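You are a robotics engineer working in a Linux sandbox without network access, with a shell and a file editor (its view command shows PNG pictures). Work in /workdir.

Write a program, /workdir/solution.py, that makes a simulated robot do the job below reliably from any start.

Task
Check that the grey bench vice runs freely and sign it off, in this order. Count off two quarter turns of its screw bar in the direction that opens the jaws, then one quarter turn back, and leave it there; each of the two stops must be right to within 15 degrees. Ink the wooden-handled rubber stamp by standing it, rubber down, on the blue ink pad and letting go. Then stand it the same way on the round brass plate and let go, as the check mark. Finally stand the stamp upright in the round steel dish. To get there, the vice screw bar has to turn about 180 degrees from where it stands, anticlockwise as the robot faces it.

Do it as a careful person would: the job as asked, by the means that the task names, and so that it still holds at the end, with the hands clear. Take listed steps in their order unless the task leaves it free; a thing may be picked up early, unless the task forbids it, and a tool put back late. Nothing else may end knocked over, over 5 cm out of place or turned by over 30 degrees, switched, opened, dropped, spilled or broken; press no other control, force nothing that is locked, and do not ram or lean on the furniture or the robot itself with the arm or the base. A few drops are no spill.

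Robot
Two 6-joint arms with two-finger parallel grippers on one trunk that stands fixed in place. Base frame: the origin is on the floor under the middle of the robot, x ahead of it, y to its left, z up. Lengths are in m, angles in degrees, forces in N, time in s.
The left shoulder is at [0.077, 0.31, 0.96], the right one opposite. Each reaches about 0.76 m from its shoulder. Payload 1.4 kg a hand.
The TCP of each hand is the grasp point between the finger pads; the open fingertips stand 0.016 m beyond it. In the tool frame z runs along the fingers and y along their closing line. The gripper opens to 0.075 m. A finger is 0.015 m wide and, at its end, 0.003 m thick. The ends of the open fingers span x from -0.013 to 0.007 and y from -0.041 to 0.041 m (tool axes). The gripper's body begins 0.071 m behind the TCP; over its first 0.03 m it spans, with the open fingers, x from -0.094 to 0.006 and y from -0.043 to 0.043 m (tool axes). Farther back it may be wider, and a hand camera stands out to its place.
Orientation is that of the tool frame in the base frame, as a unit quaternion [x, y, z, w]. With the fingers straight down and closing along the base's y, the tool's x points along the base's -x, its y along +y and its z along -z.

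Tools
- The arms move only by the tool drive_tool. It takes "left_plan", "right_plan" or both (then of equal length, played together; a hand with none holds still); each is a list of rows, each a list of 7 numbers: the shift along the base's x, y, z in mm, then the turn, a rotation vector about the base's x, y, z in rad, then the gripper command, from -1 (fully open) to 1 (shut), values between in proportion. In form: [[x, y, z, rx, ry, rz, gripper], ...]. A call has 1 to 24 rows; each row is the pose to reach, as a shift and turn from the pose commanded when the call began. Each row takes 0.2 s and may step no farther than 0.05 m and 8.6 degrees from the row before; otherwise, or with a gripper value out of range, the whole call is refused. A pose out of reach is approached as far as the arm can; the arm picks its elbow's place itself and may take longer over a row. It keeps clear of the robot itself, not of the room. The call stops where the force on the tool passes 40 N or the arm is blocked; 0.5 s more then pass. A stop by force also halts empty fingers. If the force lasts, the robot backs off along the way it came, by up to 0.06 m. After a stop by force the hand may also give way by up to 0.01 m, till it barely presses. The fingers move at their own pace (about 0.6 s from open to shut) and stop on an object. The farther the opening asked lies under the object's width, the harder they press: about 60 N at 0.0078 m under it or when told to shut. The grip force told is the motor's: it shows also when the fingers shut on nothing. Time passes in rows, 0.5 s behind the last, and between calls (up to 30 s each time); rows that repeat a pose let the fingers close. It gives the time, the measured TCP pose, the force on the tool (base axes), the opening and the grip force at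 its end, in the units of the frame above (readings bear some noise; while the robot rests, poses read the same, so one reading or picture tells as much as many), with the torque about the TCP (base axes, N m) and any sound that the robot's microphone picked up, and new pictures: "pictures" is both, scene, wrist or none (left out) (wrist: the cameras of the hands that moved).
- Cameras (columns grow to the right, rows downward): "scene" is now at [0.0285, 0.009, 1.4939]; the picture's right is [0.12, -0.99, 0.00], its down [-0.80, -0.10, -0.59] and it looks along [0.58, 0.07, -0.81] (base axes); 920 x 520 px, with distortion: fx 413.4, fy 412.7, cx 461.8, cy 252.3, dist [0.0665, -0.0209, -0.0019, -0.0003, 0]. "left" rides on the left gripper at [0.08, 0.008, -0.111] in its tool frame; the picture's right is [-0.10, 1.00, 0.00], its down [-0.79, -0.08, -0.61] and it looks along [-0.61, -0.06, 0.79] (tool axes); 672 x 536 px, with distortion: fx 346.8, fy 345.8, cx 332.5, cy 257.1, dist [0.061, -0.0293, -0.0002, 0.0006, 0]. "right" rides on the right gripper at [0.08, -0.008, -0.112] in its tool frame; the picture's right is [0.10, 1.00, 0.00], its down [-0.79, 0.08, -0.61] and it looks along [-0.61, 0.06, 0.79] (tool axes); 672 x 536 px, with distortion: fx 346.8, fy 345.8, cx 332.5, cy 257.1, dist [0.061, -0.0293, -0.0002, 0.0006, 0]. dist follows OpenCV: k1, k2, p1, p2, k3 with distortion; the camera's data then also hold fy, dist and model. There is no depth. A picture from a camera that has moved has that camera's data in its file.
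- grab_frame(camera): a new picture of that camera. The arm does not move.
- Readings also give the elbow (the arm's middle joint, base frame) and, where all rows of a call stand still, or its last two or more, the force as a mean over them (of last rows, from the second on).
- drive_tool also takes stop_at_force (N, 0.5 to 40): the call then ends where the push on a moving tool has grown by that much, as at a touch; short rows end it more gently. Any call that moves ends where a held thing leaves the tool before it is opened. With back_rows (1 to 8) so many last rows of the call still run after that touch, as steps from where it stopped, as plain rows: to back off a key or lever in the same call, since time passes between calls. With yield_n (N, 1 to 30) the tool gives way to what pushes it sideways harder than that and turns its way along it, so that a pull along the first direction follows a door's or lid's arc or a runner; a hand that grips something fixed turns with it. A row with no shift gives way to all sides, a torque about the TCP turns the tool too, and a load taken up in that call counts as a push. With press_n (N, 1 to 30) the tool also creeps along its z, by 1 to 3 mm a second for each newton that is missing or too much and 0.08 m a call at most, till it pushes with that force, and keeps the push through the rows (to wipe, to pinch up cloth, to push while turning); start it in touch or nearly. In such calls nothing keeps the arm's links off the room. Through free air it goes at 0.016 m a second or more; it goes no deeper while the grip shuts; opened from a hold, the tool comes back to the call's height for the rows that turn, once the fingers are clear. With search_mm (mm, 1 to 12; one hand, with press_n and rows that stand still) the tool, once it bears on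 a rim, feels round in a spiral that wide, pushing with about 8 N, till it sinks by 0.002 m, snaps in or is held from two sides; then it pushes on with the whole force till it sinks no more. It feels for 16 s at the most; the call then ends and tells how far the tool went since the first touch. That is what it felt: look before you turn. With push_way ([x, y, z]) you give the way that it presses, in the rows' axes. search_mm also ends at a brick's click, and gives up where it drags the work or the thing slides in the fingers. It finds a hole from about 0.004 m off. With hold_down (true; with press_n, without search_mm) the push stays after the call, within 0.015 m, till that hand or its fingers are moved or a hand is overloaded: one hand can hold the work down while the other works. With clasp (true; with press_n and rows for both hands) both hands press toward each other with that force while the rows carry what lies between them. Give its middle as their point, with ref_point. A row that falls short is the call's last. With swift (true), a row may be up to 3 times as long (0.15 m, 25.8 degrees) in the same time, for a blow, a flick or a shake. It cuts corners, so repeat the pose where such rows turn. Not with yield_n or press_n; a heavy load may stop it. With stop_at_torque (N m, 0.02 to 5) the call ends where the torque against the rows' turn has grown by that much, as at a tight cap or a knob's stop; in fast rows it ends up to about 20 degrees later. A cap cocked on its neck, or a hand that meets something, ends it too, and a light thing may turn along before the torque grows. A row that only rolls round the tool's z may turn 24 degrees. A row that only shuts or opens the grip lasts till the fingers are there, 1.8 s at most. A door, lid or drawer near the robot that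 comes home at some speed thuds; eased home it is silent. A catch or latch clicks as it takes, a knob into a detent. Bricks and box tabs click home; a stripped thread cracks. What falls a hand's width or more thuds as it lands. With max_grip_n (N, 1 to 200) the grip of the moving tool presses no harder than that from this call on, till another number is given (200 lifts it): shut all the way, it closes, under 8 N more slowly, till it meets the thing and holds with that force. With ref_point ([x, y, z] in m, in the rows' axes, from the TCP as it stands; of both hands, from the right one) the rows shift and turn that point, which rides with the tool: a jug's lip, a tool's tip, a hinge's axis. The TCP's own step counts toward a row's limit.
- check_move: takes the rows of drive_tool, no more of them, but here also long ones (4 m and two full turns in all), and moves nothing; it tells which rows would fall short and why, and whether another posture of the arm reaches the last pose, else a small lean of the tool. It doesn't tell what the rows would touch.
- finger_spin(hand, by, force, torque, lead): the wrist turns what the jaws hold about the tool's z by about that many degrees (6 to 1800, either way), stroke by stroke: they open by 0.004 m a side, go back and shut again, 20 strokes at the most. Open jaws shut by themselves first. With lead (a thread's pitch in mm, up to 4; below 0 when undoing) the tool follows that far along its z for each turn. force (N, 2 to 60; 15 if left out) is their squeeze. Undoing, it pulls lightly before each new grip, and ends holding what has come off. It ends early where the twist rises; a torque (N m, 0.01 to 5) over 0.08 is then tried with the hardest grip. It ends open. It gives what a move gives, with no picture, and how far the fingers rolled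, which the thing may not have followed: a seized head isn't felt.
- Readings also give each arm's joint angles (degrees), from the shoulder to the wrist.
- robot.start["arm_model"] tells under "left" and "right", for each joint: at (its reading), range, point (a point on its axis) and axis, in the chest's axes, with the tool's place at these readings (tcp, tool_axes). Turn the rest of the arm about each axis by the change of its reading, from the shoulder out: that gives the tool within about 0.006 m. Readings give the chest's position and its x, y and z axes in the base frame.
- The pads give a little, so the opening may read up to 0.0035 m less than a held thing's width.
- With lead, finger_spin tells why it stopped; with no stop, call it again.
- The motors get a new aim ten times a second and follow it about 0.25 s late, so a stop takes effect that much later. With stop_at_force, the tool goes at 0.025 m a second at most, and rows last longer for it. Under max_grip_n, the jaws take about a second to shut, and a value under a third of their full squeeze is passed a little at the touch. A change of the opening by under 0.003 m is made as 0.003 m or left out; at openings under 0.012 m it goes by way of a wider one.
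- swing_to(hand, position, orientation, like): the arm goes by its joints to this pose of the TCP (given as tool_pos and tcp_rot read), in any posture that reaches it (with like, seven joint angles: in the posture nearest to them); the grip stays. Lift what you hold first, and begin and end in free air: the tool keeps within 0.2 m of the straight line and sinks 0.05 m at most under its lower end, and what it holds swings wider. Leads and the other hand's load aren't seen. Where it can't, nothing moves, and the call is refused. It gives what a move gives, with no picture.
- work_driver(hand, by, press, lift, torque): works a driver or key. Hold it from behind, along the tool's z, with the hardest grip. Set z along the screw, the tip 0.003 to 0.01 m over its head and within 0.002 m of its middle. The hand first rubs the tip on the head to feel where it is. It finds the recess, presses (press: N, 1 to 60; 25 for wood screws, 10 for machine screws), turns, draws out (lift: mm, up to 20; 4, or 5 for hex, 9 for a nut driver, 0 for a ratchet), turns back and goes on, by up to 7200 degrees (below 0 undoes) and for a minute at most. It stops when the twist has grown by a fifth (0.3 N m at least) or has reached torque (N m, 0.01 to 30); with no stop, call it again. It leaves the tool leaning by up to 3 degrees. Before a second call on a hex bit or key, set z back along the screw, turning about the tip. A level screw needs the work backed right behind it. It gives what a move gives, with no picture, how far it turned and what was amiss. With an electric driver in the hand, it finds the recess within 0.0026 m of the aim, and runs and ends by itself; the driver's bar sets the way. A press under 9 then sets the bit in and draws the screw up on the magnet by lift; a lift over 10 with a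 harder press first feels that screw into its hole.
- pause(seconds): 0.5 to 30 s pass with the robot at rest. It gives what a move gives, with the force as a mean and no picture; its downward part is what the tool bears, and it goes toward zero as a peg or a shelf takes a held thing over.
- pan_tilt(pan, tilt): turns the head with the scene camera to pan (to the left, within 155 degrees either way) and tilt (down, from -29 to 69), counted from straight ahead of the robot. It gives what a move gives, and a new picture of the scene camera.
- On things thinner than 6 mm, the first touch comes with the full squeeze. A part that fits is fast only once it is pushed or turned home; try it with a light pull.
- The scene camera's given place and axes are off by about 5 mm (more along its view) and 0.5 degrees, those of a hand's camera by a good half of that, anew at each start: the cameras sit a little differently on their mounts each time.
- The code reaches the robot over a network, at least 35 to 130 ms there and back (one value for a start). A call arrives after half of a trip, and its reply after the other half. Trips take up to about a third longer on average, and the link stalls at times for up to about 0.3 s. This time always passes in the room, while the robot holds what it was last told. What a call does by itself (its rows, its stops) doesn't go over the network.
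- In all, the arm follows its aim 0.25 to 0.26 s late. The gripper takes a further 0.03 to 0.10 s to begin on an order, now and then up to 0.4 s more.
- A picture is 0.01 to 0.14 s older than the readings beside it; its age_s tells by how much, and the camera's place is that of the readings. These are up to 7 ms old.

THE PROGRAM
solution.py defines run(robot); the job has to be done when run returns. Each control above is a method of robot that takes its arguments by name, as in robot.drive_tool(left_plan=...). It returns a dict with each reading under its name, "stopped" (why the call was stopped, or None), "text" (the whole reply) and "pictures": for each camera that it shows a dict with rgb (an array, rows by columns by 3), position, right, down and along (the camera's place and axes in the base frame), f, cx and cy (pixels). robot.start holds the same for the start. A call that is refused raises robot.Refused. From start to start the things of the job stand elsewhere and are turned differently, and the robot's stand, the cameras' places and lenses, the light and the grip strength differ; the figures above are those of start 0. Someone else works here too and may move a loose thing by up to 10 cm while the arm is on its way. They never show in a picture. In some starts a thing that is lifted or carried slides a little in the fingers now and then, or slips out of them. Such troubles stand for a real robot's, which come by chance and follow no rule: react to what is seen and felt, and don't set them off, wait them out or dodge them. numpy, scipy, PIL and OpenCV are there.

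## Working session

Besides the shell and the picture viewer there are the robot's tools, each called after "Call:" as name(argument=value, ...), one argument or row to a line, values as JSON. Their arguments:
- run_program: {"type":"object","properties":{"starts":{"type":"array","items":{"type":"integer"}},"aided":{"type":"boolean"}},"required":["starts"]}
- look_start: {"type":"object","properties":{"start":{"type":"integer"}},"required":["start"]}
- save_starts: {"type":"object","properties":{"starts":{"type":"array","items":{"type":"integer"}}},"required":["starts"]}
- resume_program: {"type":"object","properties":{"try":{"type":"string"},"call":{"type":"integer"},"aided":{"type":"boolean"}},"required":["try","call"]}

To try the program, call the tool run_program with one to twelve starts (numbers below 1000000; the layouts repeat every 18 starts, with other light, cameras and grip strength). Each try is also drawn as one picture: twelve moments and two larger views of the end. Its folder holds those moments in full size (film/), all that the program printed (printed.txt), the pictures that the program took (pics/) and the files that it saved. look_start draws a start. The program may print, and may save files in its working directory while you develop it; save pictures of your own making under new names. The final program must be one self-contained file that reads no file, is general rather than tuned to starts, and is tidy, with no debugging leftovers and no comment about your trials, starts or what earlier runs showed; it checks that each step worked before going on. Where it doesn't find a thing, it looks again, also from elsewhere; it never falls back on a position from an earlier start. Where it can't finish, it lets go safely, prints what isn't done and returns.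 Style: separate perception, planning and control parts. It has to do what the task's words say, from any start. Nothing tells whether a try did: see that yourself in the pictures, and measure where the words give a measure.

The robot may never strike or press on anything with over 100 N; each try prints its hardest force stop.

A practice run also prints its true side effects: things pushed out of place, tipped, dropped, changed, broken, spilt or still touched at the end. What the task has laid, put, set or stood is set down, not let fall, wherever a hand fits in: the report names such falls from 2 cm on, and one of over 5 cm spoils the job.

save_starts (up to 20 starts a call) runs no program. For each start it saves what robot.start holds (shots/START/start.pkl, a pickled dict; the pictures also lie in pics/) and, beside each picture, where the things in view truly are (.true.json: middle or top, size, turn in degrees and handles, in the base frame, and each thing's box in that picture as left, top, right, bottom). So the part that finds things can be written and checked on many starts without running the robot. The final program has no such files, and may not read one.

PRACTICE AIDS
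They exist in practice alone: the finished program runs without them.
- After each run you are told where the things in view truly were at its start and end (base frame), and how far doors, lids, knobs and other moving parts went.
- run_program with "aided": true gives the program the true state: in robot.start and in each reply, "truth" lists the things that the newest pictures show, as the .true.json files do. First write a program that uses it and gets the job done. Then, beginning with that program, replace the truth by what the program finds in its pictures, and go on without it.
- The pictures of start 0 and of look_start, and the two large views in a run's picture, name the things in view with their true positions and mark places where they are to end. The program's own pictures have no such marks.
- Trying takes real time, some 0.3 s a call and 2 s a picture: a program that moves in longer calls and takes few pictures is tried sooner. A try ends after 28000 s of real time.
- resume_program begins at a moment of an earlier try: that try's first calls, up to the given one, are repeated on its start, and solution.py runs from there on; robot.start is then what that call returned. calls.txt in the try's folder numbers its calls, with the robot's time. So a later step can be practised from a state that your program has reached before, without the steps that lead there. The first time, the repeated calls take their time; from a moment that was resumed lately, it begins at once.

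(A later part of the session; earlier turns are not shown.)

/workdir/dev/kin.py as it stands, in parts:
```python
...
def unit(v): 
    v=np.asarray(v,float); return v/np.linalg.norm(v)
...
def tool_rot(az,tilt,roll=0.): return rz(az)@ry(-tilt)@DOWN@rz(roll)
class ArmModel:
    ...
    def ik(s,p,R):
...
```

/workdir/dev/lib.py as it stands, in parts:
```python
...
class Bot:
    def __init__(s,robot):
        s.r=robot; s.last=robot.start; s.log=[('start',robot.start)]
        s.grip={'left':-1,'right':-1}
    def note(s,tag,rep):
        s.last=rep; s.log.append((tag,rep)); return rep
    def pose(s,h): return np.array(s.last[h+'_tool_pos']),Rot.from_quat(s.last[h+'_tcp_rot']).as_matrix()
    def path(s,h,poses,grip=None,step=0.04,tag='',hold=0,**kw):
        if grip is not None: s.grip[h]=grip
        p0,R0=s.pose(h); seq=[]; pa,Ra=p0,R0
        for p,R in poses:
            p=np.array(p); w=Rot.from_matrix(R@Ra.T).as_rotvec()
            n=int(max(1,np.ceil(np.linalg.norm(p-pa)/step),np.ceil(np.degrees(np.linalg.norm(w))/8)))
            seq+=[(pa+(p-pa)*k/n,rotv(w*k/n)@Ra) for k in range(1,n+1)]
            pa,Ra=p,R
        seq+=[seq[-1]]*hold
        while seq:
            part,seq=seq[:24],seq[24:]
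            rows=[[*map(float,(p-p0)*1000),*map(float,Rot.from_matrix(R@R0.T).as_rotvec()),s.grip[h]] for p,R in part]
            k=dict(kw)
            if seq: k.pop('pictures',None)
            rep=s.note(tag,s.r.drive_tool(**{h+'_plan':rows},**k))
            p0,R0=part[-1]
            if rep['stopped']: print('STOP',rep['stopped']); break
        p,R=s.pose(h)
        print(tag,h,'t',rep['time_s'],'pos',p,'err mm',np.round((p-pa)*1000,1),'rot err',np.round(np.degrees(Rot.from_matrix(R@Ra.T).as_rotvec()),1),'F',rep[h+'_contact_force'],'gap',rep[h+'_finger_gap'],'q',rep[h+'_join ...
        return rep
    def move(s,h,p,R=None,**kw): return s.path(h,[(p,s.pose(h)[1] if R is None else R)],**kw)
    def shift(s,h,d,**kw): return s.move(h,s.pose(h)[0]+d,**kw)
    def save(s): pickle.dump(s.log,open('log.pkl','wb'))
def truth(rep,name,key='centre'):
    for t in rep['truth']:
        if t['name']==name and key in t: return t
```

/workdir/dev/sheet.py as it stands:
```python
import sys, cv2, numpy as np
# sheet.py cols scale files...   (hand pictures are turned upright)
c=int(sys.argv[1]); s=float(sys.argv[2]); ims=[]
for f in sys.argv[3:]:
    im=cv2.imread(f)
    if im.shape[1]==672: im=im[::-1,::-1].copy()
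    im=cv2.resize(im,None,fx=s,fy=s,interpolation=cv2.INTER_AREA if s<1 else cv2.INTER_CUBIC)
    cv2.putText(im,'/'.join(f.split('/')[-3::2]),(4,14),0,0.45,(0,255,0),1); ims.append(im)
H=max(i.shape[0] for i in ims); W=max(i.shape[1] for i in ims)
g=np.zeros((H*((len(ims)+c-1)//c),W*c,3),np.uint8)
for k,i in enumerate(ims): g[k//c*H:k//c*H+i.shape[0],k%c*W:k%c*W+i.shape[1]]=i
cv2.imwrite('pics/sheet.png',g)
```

View /workdir/pics/sheet.png

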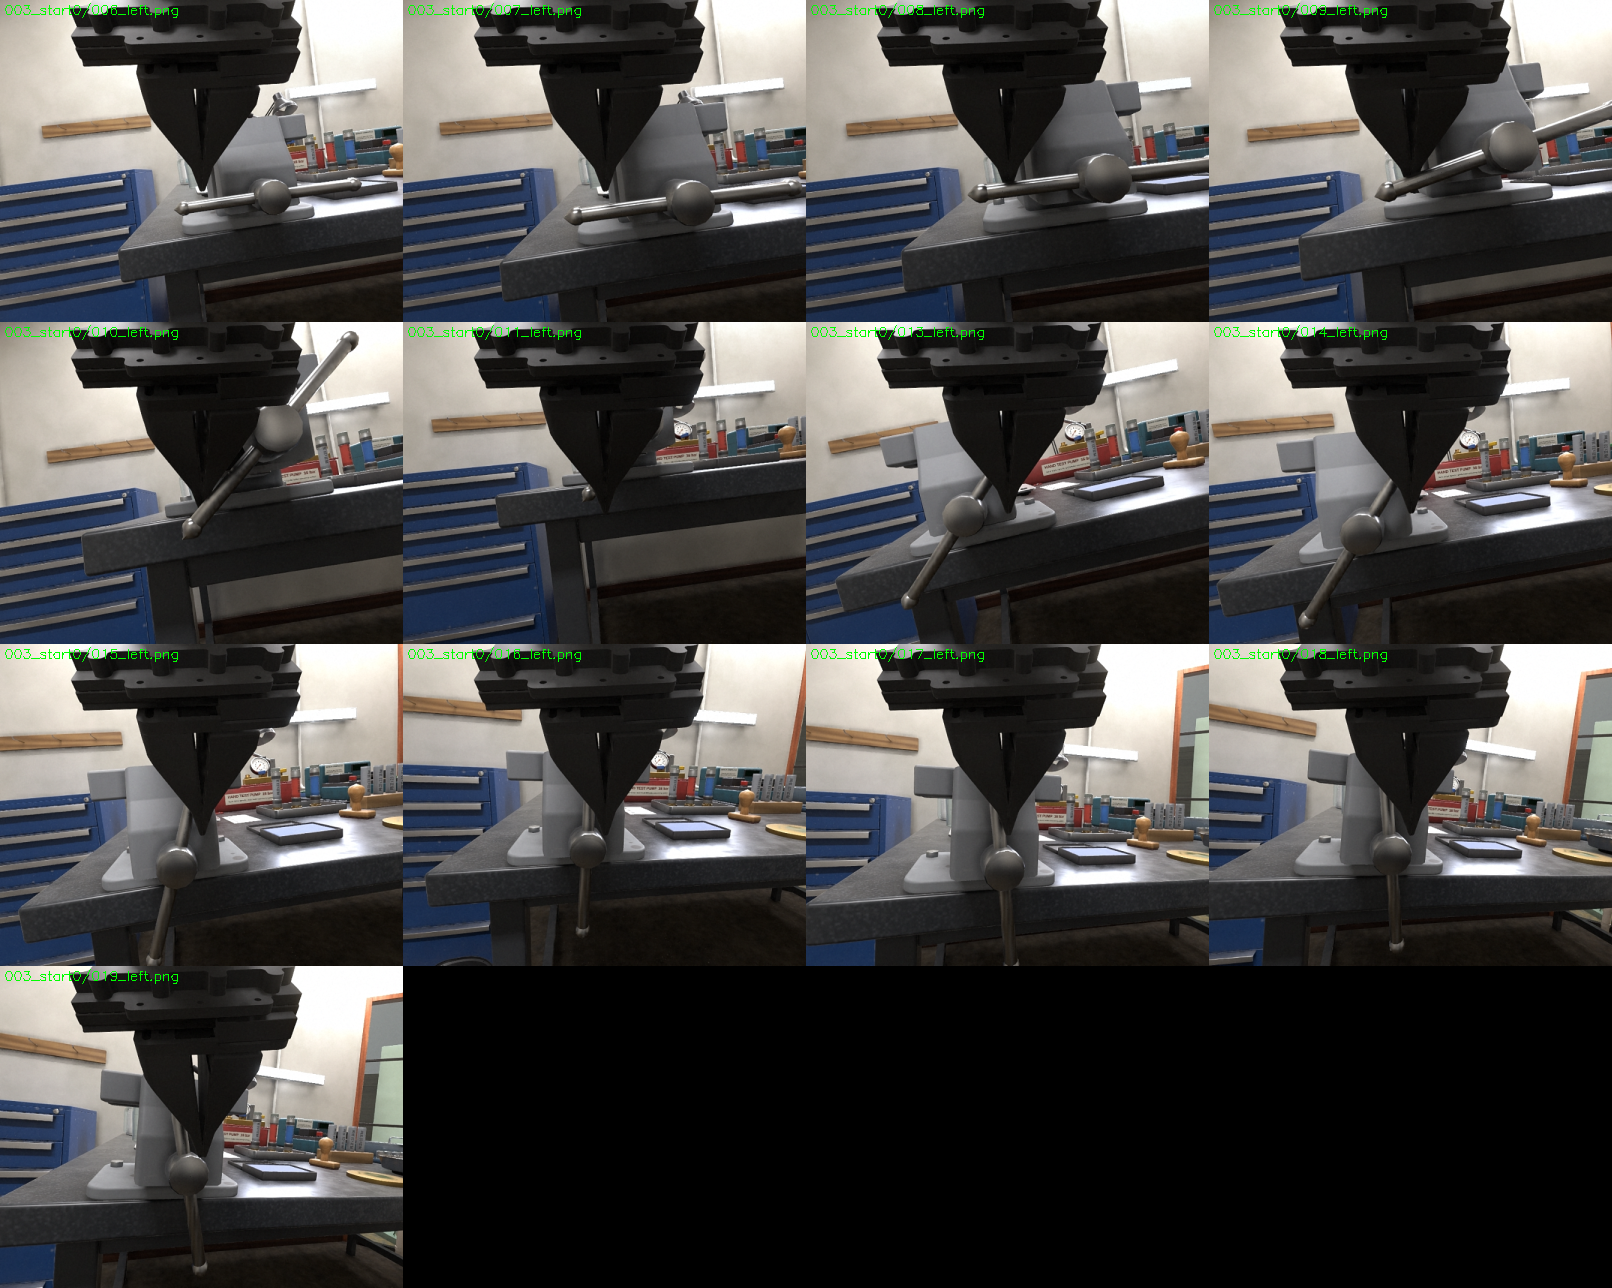

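```bash
cd /workdir; python3 - <<'E'
s=open('dev/lib.py').read()
s=s.replace("s.grip={'left':-1,'right':-1}","s.grip={'left':-1,'right':-1}; s.cmd={h:s.pose(h) for h in s.grip}")
s=s.replace("p0,R0=s.pose(h); seq=[]","p0,R0=s.cmd[h]; seq=[]")
s=s.replace("""            p0,R0=part[-1]
            if rep['stopped']: print('STOP',rep['stopped']); break""","""            p0,R0=s.cmd[h]=part[-1]
            for l in rep['text'].split('\\n'):
                if 'reach' in l: print('REACH',l)
            if rep['stopped']: print('STOP',rep['stopped']); s.cmd[h]=s.pose(h); break""")
s=s.replace("s.pose(h)[1] if R is None","s.cmd[h][1] if R is None").replace("s.move(h,s.pose(h)[0]+d","s.move(h,s.cmd[h][0]+d")
s+="""
def gap(w): return float(np.clip(1-2*w/0.075,-1,1))
def crank(hub,th,az,tilt,r=0.064,back=0.0):
    t=np.radians(th); d=np.array([0,-np.cos(t),np.sin(t)]); a=tool_rot(az,tilt)[:,2]
    y=unit(np.cross(d,a)); R=np.c_[np.cross(y,a),y,a]
    return hub+[-0.006*th/360,0,0]+r*d-a*back,R
"""
open('dev/lib.py','w').write(s)
E
cat > dev/t4.py <<'E'
import pickle,sys; sys.path.insert(0,'dev')
exec(open('dev/kin.py').read()+open('dev/lib.py').read())
d=pickle.load(open('shots/0/start.pkl','rb')); A=ArmModel(d,'left')
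for hub in([0.323,0.16,0.896],[0.323,0.21,0.896],[0.373,0.21,0.896],[0.373,0.26,0.896],[0.423,0.31,0.896]):
  print(hub); hub=np.array(hub)
  for tilt in(40,45,50,55,60):
    s=''
    for az in(-30,-20,-10,0):
        m=[]
        for th in range(0,200,10):
            for back in (0,0.04):
                q,D=A.ik(*crank(hub,th,az,tilt,back=back)); m.append(np.minimum(q-A.range[:,0],A.range[:,1]-q))
        m=np.min(m,0); s+=f' | az{az} J3 {m[2]:.0f} J6 {m[5]:.0f}'
    print('  ',tilt,s)
E
python3 dev/t4.py
cat > dev/e3.py <<'E'
def run(robot):
    b=Bot(robot)
    try:
        hub=np.array(truth(robot.start,'vice screw bar')['handles'][0])
        b.shift('left',[0,0,0.11],tag='up')
        b.shift('right',[0,0,0.11],tag='up')
        b.move('right',[0.25,-0.5,1.03],tool_rot(-45,0),tag='park')
        b.note('pt',robot.pan_tilt(pan=0,tilt=55))
        az=np.degrees(np.arctan2(hub[1]-0.3,hub[0]-0.06))*0.5; tilt=48
        at=lambda th,back=0.:crank(hub,th,az,tilt,back=back)
        def ang(rep):
            t=truth(rep,'vice screw bar'); p=b.pose('left')[0]-hub; print('   BAR',t and t['now'],'hand',np.degrees(np.arctan2(p[2],-p[1])).round(1),np.hypot(p[1],p[2]).round(4),p[0].round(4),'grip',rep['left_grip_force'])
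        b.move('left',hub+[-0.04,0.0,0.14],tool_rot(az,35),tag='v0',grip=gap(0.04))
        ang(b.move('left',hub+[-0.03,0.0,0.08],tool_rot(az,45),tag='v1',pictures='both'))
        ang(b.path('left',[at(0,0.05)],tag='pre',pictures='both'))
        ang(b.path('left',[at(0)],tag='in',pictures='both',step=0.015))
        ang(b.path('left',[at(0)],tag='shut',pictures='both',grip=1,max_grip_n=20,hold=3))
        for a0,a1 in((0,45),(45,90),(90,135),(135,180),(180,135),(135,90)):
            ang(b.path('left',[at(a) for a in np.linspace(a0,a1,10)[1:]],tag='turn%d'%a1,pictures='both'))
        ang(b.path('left',[at(90)],tag='open',pictures='both',grip=gap(0.04),hold=2))
        ang(b.path('left',[at(90,0.05)],tag='out',pictures='both'))
    finally: b.save()
E
cat dev/kin.py dev/lib.py dev/e3.py > solution.py
```

```text
[0.323, 0.16, 0.896]
   40  | az-30 J3 15 J6 27 | az-20 J3 12 J6 22 | az-10 J3 11 J6 17 | az0 J3 12 J6 10
   45  | az-30 J3 11 J6 28 | az-20 J3 8 J6 23 | az-10 J3 7 J6 17 | az0 J3 7 J6 9
   50  | az-30 J3 7 J6 28 | az-20 J3 3 J6 23 | az-10 J3 2 J6 17 | az0 J3 2 J6 8
   55  | az-30 J3 3 J6 28 | az-20 J3 -1 J6 23 | az-10 J3 -3 J6 17 | az0 J3 -2 J6 7
   60  | az-30 J3 -1 J6 28 | az-20 J3 -5 J6 23 | az-10 J3 -8 J6 17 | az0 J3 -7 J6 7
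[0.323, 0.21, 0.896]
   40  | az-30 J3 19 J6 42 | az-20 J3 15 J6 37 | az-10 J3 12 J6 32 | az0 J3 11 J6 26
   45  | az-30 J3 15 J6 43 | az-20 J3 11 J6 37 | az-10 J3 8 J6 32 | az0 J3 6 J6 26
   50  | az-30 J3 12 J6 44 | az-20 J3 7 J6 37 | az-10 J3 3 J6 31 | az0 J3 2 J6 25
   55  | az-30 J3 9 J6 44 | az-20 J3 3 J6 37 | az-10 J3 -1 J6 31 | az0 J3 -3 J6 24
   60  | az-30 J3 5 J6 44 | az-20 J3 -1 J6 36 | az-10 J3 -6 J6 30 | az0 J3 -8 J6 24
[0.373, 0.21, 0.896]
   40  | az-30 J3 28 J6 38 | az-20 J3 24 J6 33 | az-10 J3 21 J6 29 | az0 J3 20 J6 25
   45  | az-30 J3 24 J6 38 | az-20 J3 19 J6 33 | az-10 J3 16 J6 29 | az0 J3 15 J6 24
   50  | az-30 J3 20 J6 38 | az-20 J3 15 J6 33 | az-10 J3 11 J6 28 | az0 J3 9 J6 24
   55  | az-30 J3 16 J6 38 | az-20 J3 10 J6 32 | az-10 J3 6 J6 28 | az0 J3 3 J6 23
   60  | az-30 J3 10 J6 37 | az-20 J3 6 J6 31 | az-10 J3 0 J6 27 | az0 J3 -2 J6 22
[0.373, 0.26, 0.896]
   40  | az-30 J3 29 J6 46 | az-20 J3 28 J6 44 | az-10 J3 24 J6 40 | az0 J3 22 J6 36
   45  | az-30 J3 24 J6 45 | az-20 J3 24 J6 44 | az-10 J3 20 J6 39 | az0 J3 17 J6 35
   50  | az-30 J3 18 J6 43 | az-20 J3 18 J6 44 | az-10 J3 16 J6 39 | az0 J3 12 J6 34
   55  | az-30 J3 12 J6 41 | az-20 J3 12 J6 43 | az-10 J3 11 J6 37 | az0 J3 6 J6 32
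   60  | az-30 J3 6 J6 40 | az-20 J3 6 J6 42 | az-10 J3 6 J6 36 | az0 J3 1 J6 31
[0.423, 0.31, 0.896]
   40  | az-30 J3 37 J6 34 | az-20 J3 35 J6 38 | az-10 J3 35 J6 41 | az0 J3 35 J6 41
   45  | az-30 J3 31 J6 32 | az-20 J3 29 J6 37 | az-10 J3 29 J6 40 | az0 J3 29 J6 40
   50  | az-30 J3 25 J6 31 | az-20 J3 23 J6 36 | az-10 J3 23 J6 40 | az0 J3 24 J6 38
   55  | az-30 J3 19 J6 30 | az-20 J3 17 J6 35 | az-10 J3 17 J6 39 | az0 J3 19 J6 37
   60  | az-30 J3 13 J6 29 | az-20 J3 11 J6 34 | az-10 J3 12 J6 37 | az0 J3 14 J6 35
```

Call:
run_program(
  starts=[9],
  aided=true,
)

```text
start 9: the program ran to its end; ended at 33 s after 17 calls; force stops 0; side effects: none; picture: runs/004_start9/film.png
truly, at the start (base frame, m): vice screw bar middle [0.325, 0.16, 0.896], turned to 0.0 degrees (shut 0.0, open 200.0); rubber stamp middle [0.548, -0.207, 0.889], turned -140.0 degrees; ink pad top [0.506, -0.03, 0.864], turned 65.0 degrees; brass blanking plate middle [0.439, -0.197, 0.854], turned 73.0 degrees; steel parts dish middle [0.497, -0.379, 0.871], turned 7.0 degrees; vice jaw middle [0.4, 0.16, 0.92], slid to 0.0 (shut 0.0, open 0.08); ink pad middle [0.473, -0.015, 0.858], turned 65.0 degrees; pipe stub middle [0.715, -0.39, 0.913], turned -90.0 degrees; pipe stub middle [0.715, -0.43, 0.913], turned -105.0 degrees; pipe stand middle [0.715, -0.45, 0.867], turned -90.0 degrees; blue test piece middle [0.75, -0.26, 0.921], turned -50.0 degrees; pipe stub middle [0.715, -0.47, 0.913], turned -120.0 degrees; steel tray middle [0.75, -0.2, 0.862], turned -92.0 degrees; red test piece middle [0.75, -0.2, 0.921], turned -70.0 degrees; pipe stub middle [0.715, -0.51, 0.913], turned -135.0 degrees; kitchen scale tare button middle [0.704, 0.075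, 0.869], slid to -0.0 (shut 0.0, open 0.002)
truly, at the end (base frame, m): vice screw bar middle [0.323, 0.16, 0.896], turned to 93.6 degrees (shut 0.0, open 200.0); rubber stamp middle [0.548, -0.207, 0.889], turned -140.0 degrees; ink pad top [0.506, -0.03, 0.864], turned 65.0 degrees; brass blanking plate middle [0.439, -0.197, 0.854], turned 73.0 degrees; steel parts dish middle [0.497, -0.379, 0.871], turned 7.0 degrees; vice jaw middle [0.398, 0.16, 0.92], slid to 0.0016 (shut 0.0, open 0.08); ink pad middle [0.473, -0.015, 0.858], turned 65.0 degrees; kitchen scale tare button middle [0.704, 0.075, 0.869], slid to -0.0 (shut 0.0, open 0.002)
truly, parts that move: vice screw bar turns from 0 (shut) to 200 (open) degrees: 0 at the start, 0 to 175.2 on the way, 93.6 at the end; vice jaw slides from 0 (shut) to 80 (open) mm: 0 at the start, 0 to 2.9 on the way, 1.6 at the end; kitchen scale tare button slides from 0 (shut) to 2 (open) mm: -0 at the start, -0 to -0 on the way, -0 at the end
.4  0.1] F [2.0, -0.7, 2.8] gap 0.0401 q [38.4, -29.4, 0.0, 135.3, 32.0, 106.7, 18.2]
   BAR 0.0 hand 89.2 0.0809 -0.0295 grip 0.1
pre left t 11.0 pos [0.2868 0.1046 0.9319] err mm [-0.1 -0.4  2.4] rot err [-0.4  0.3  0.1] F [0.0, 2.7, 1.5] gap 0.0401 q [63.9, -13.1, 0.0, 142.1, 15.4, 124.2, -41.7]
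   BAR 0.0 hand 32.9 0.066 -0.0362 grip 0.2
in left t 12.4 pos [0.3224 0.0961 0.8998] err mm [-0.6  0.1  3.8] rot err [-0.1 -0.1  0.2] F [-1.8, 0.0, 1.9] gap 0.0401 q [57.9, -2.7, 0.0, 142.9, 1.0, 121.2, -47.7]
   BAR 0.0 hand 3.4 0.064 -0.0006 grip 0.1
shut left t 15.6 pos [0.3224 0.0951 0.8975] err mm [-0.6 -0.9  1.5] rot err [-0.2  0.3 -0. ] F [-1.1, 1.2, 0.9] gap 0.0122 q [57.8, -2.4, 0.0, 143.0, 0.5, 120.6, -47.7]
   BAR 0.1 hand 1.3 0.0649 -0.0006 grip 22.8
turn45 left t 18.0 pos [0.3199 0.1085 0.9373] err mm [-2.4 -6.2 -4. ] rot err [ 0.1  0.4 -2.3] F [-0.8, -1.4, -2.1] gap 0.0125 q [51.8, -12.7, 0.0, 137.5, 13.5, 115.4, -21.3]
   BAR 34.9 hand 38.7 0.066 -0.0031 grip 23.9
turn90 left t 20.5 pos [0.3202 0.1552 0.9656] err mm [-1.3 -4.8  5.6] rot err [-0.  -0.3 -2.5] F [-3.3, -3.6, 6.4] gap 0.0125 q [35.0, -26.4, 0.0, 138.6, 21.0, 103.8, 12.4]
   BAR 83.7 hand 86.1 0.0698 -0.0028 grip 23.8
turn135 left t 22.9 pos [0.323  0.2056 0.9497] err mm [2.2 0.3 8.4] rot err [ 0.4 -1.3 -0.6] F [-3.7, 0.0, 7.8] gap 0.012 q [10.8, -36.1, 0.0, 151.1, 15.9, 87.5, 56.0]
   BAR 129.3 hand 130.3 0.0704 0.0 grip 21.4
turn180 left t 25.4 pos [0.3239 0.2303 0.8987] err mm [3.9 6.3 2.7] rot err [ 1.7 -0.7  0.8] F [-0.8, 1.1, 3.4] gap 0.0118 q [0.6, -33.8, 0.0, 167.1, -1.2, 81.9, 89.7]
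   BAR 175.2 hand 177.8 0.0704 0.0009 grip 20.0
turn135 left t 27.8 pos [0.3236 0.2138 0.9381] err mm [ 2.8  8.5 -3.2] rot err [ 0.4 -0.3  2.5] F [-2.4, 2.9, -0.6] gap 0.0118 q [10.0, -35.6, 0.0, 152.9, 14.6, 89.2, 57.8]
   BAR 140.5 hand 142.0 0.0683 0.0006 grip 19.9
turn90 left t 30.3 pos [0.3261 0.1637 0.9633] err mm [4.6 3.7 3.3] rot err [-0.5 -1.1  1.9] F [-0.5, 1.9, -0.6] gap 0.0115 q [33.9, -26.3, 0.0, 139.5, 19.6, 106.2, 14.8]
   BAR 93.6 hand 93.1 0.0674 0.0031 grip 18.5
open left t 31.7 pos [0.3248 0.161  0.9631] err mm [3.3 1.  3.1] rot err [-0.6 -1.   1. ] F [0.6, 0.0, 0.5] gap 0.0403 q [34.3, -26.3, 0.0, 139.5, 19.5, 105.7, 14.5]
   BAR 93.6 hand 90.9 0.0671 0.0018 grip 0.0
out left t 32.7 pos [0.2858 0.1692 0.9906] err mm [ 0.4  0.2 -2.9] rot err [ 0.1  0.3 -0.3] F [1.1, 1.4, -2.1] gap 0.0403 q [38.5, -35.1, 0.0, 136.3, 33.7, 107.6, 16.8]
   BAR 93.6 hand 95.6 0.095 -0.0372 grip 0.1
```

```bash
cd /workdir; P=runs/004_start9/pics; python3 dev/sheet.py 4 0.7 $(ls $P/*_left.png | tail -n +2); cp pics/sheet.png pics/s1.png; python3 - <<'E'
import cv2,glob,numpy as np
fs=sorted(glob.glob('/workdir/runs/004_start9/pics/*_scene.png'))[1:]
ims=[cv2.resize(cv2.imread(f)[170:400,210:470],None,fx=1.5,fy=1.5) for f in fs]
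ims+=[ims[0]*0]*(-len(ims)%5)
cv2.imwrite('/workdir/pics/s2.png',np.vstack([np.hstack(ims[i:i+5]) for i in range(0,len(ims),5)]))
E
```

```text
(no output)
```

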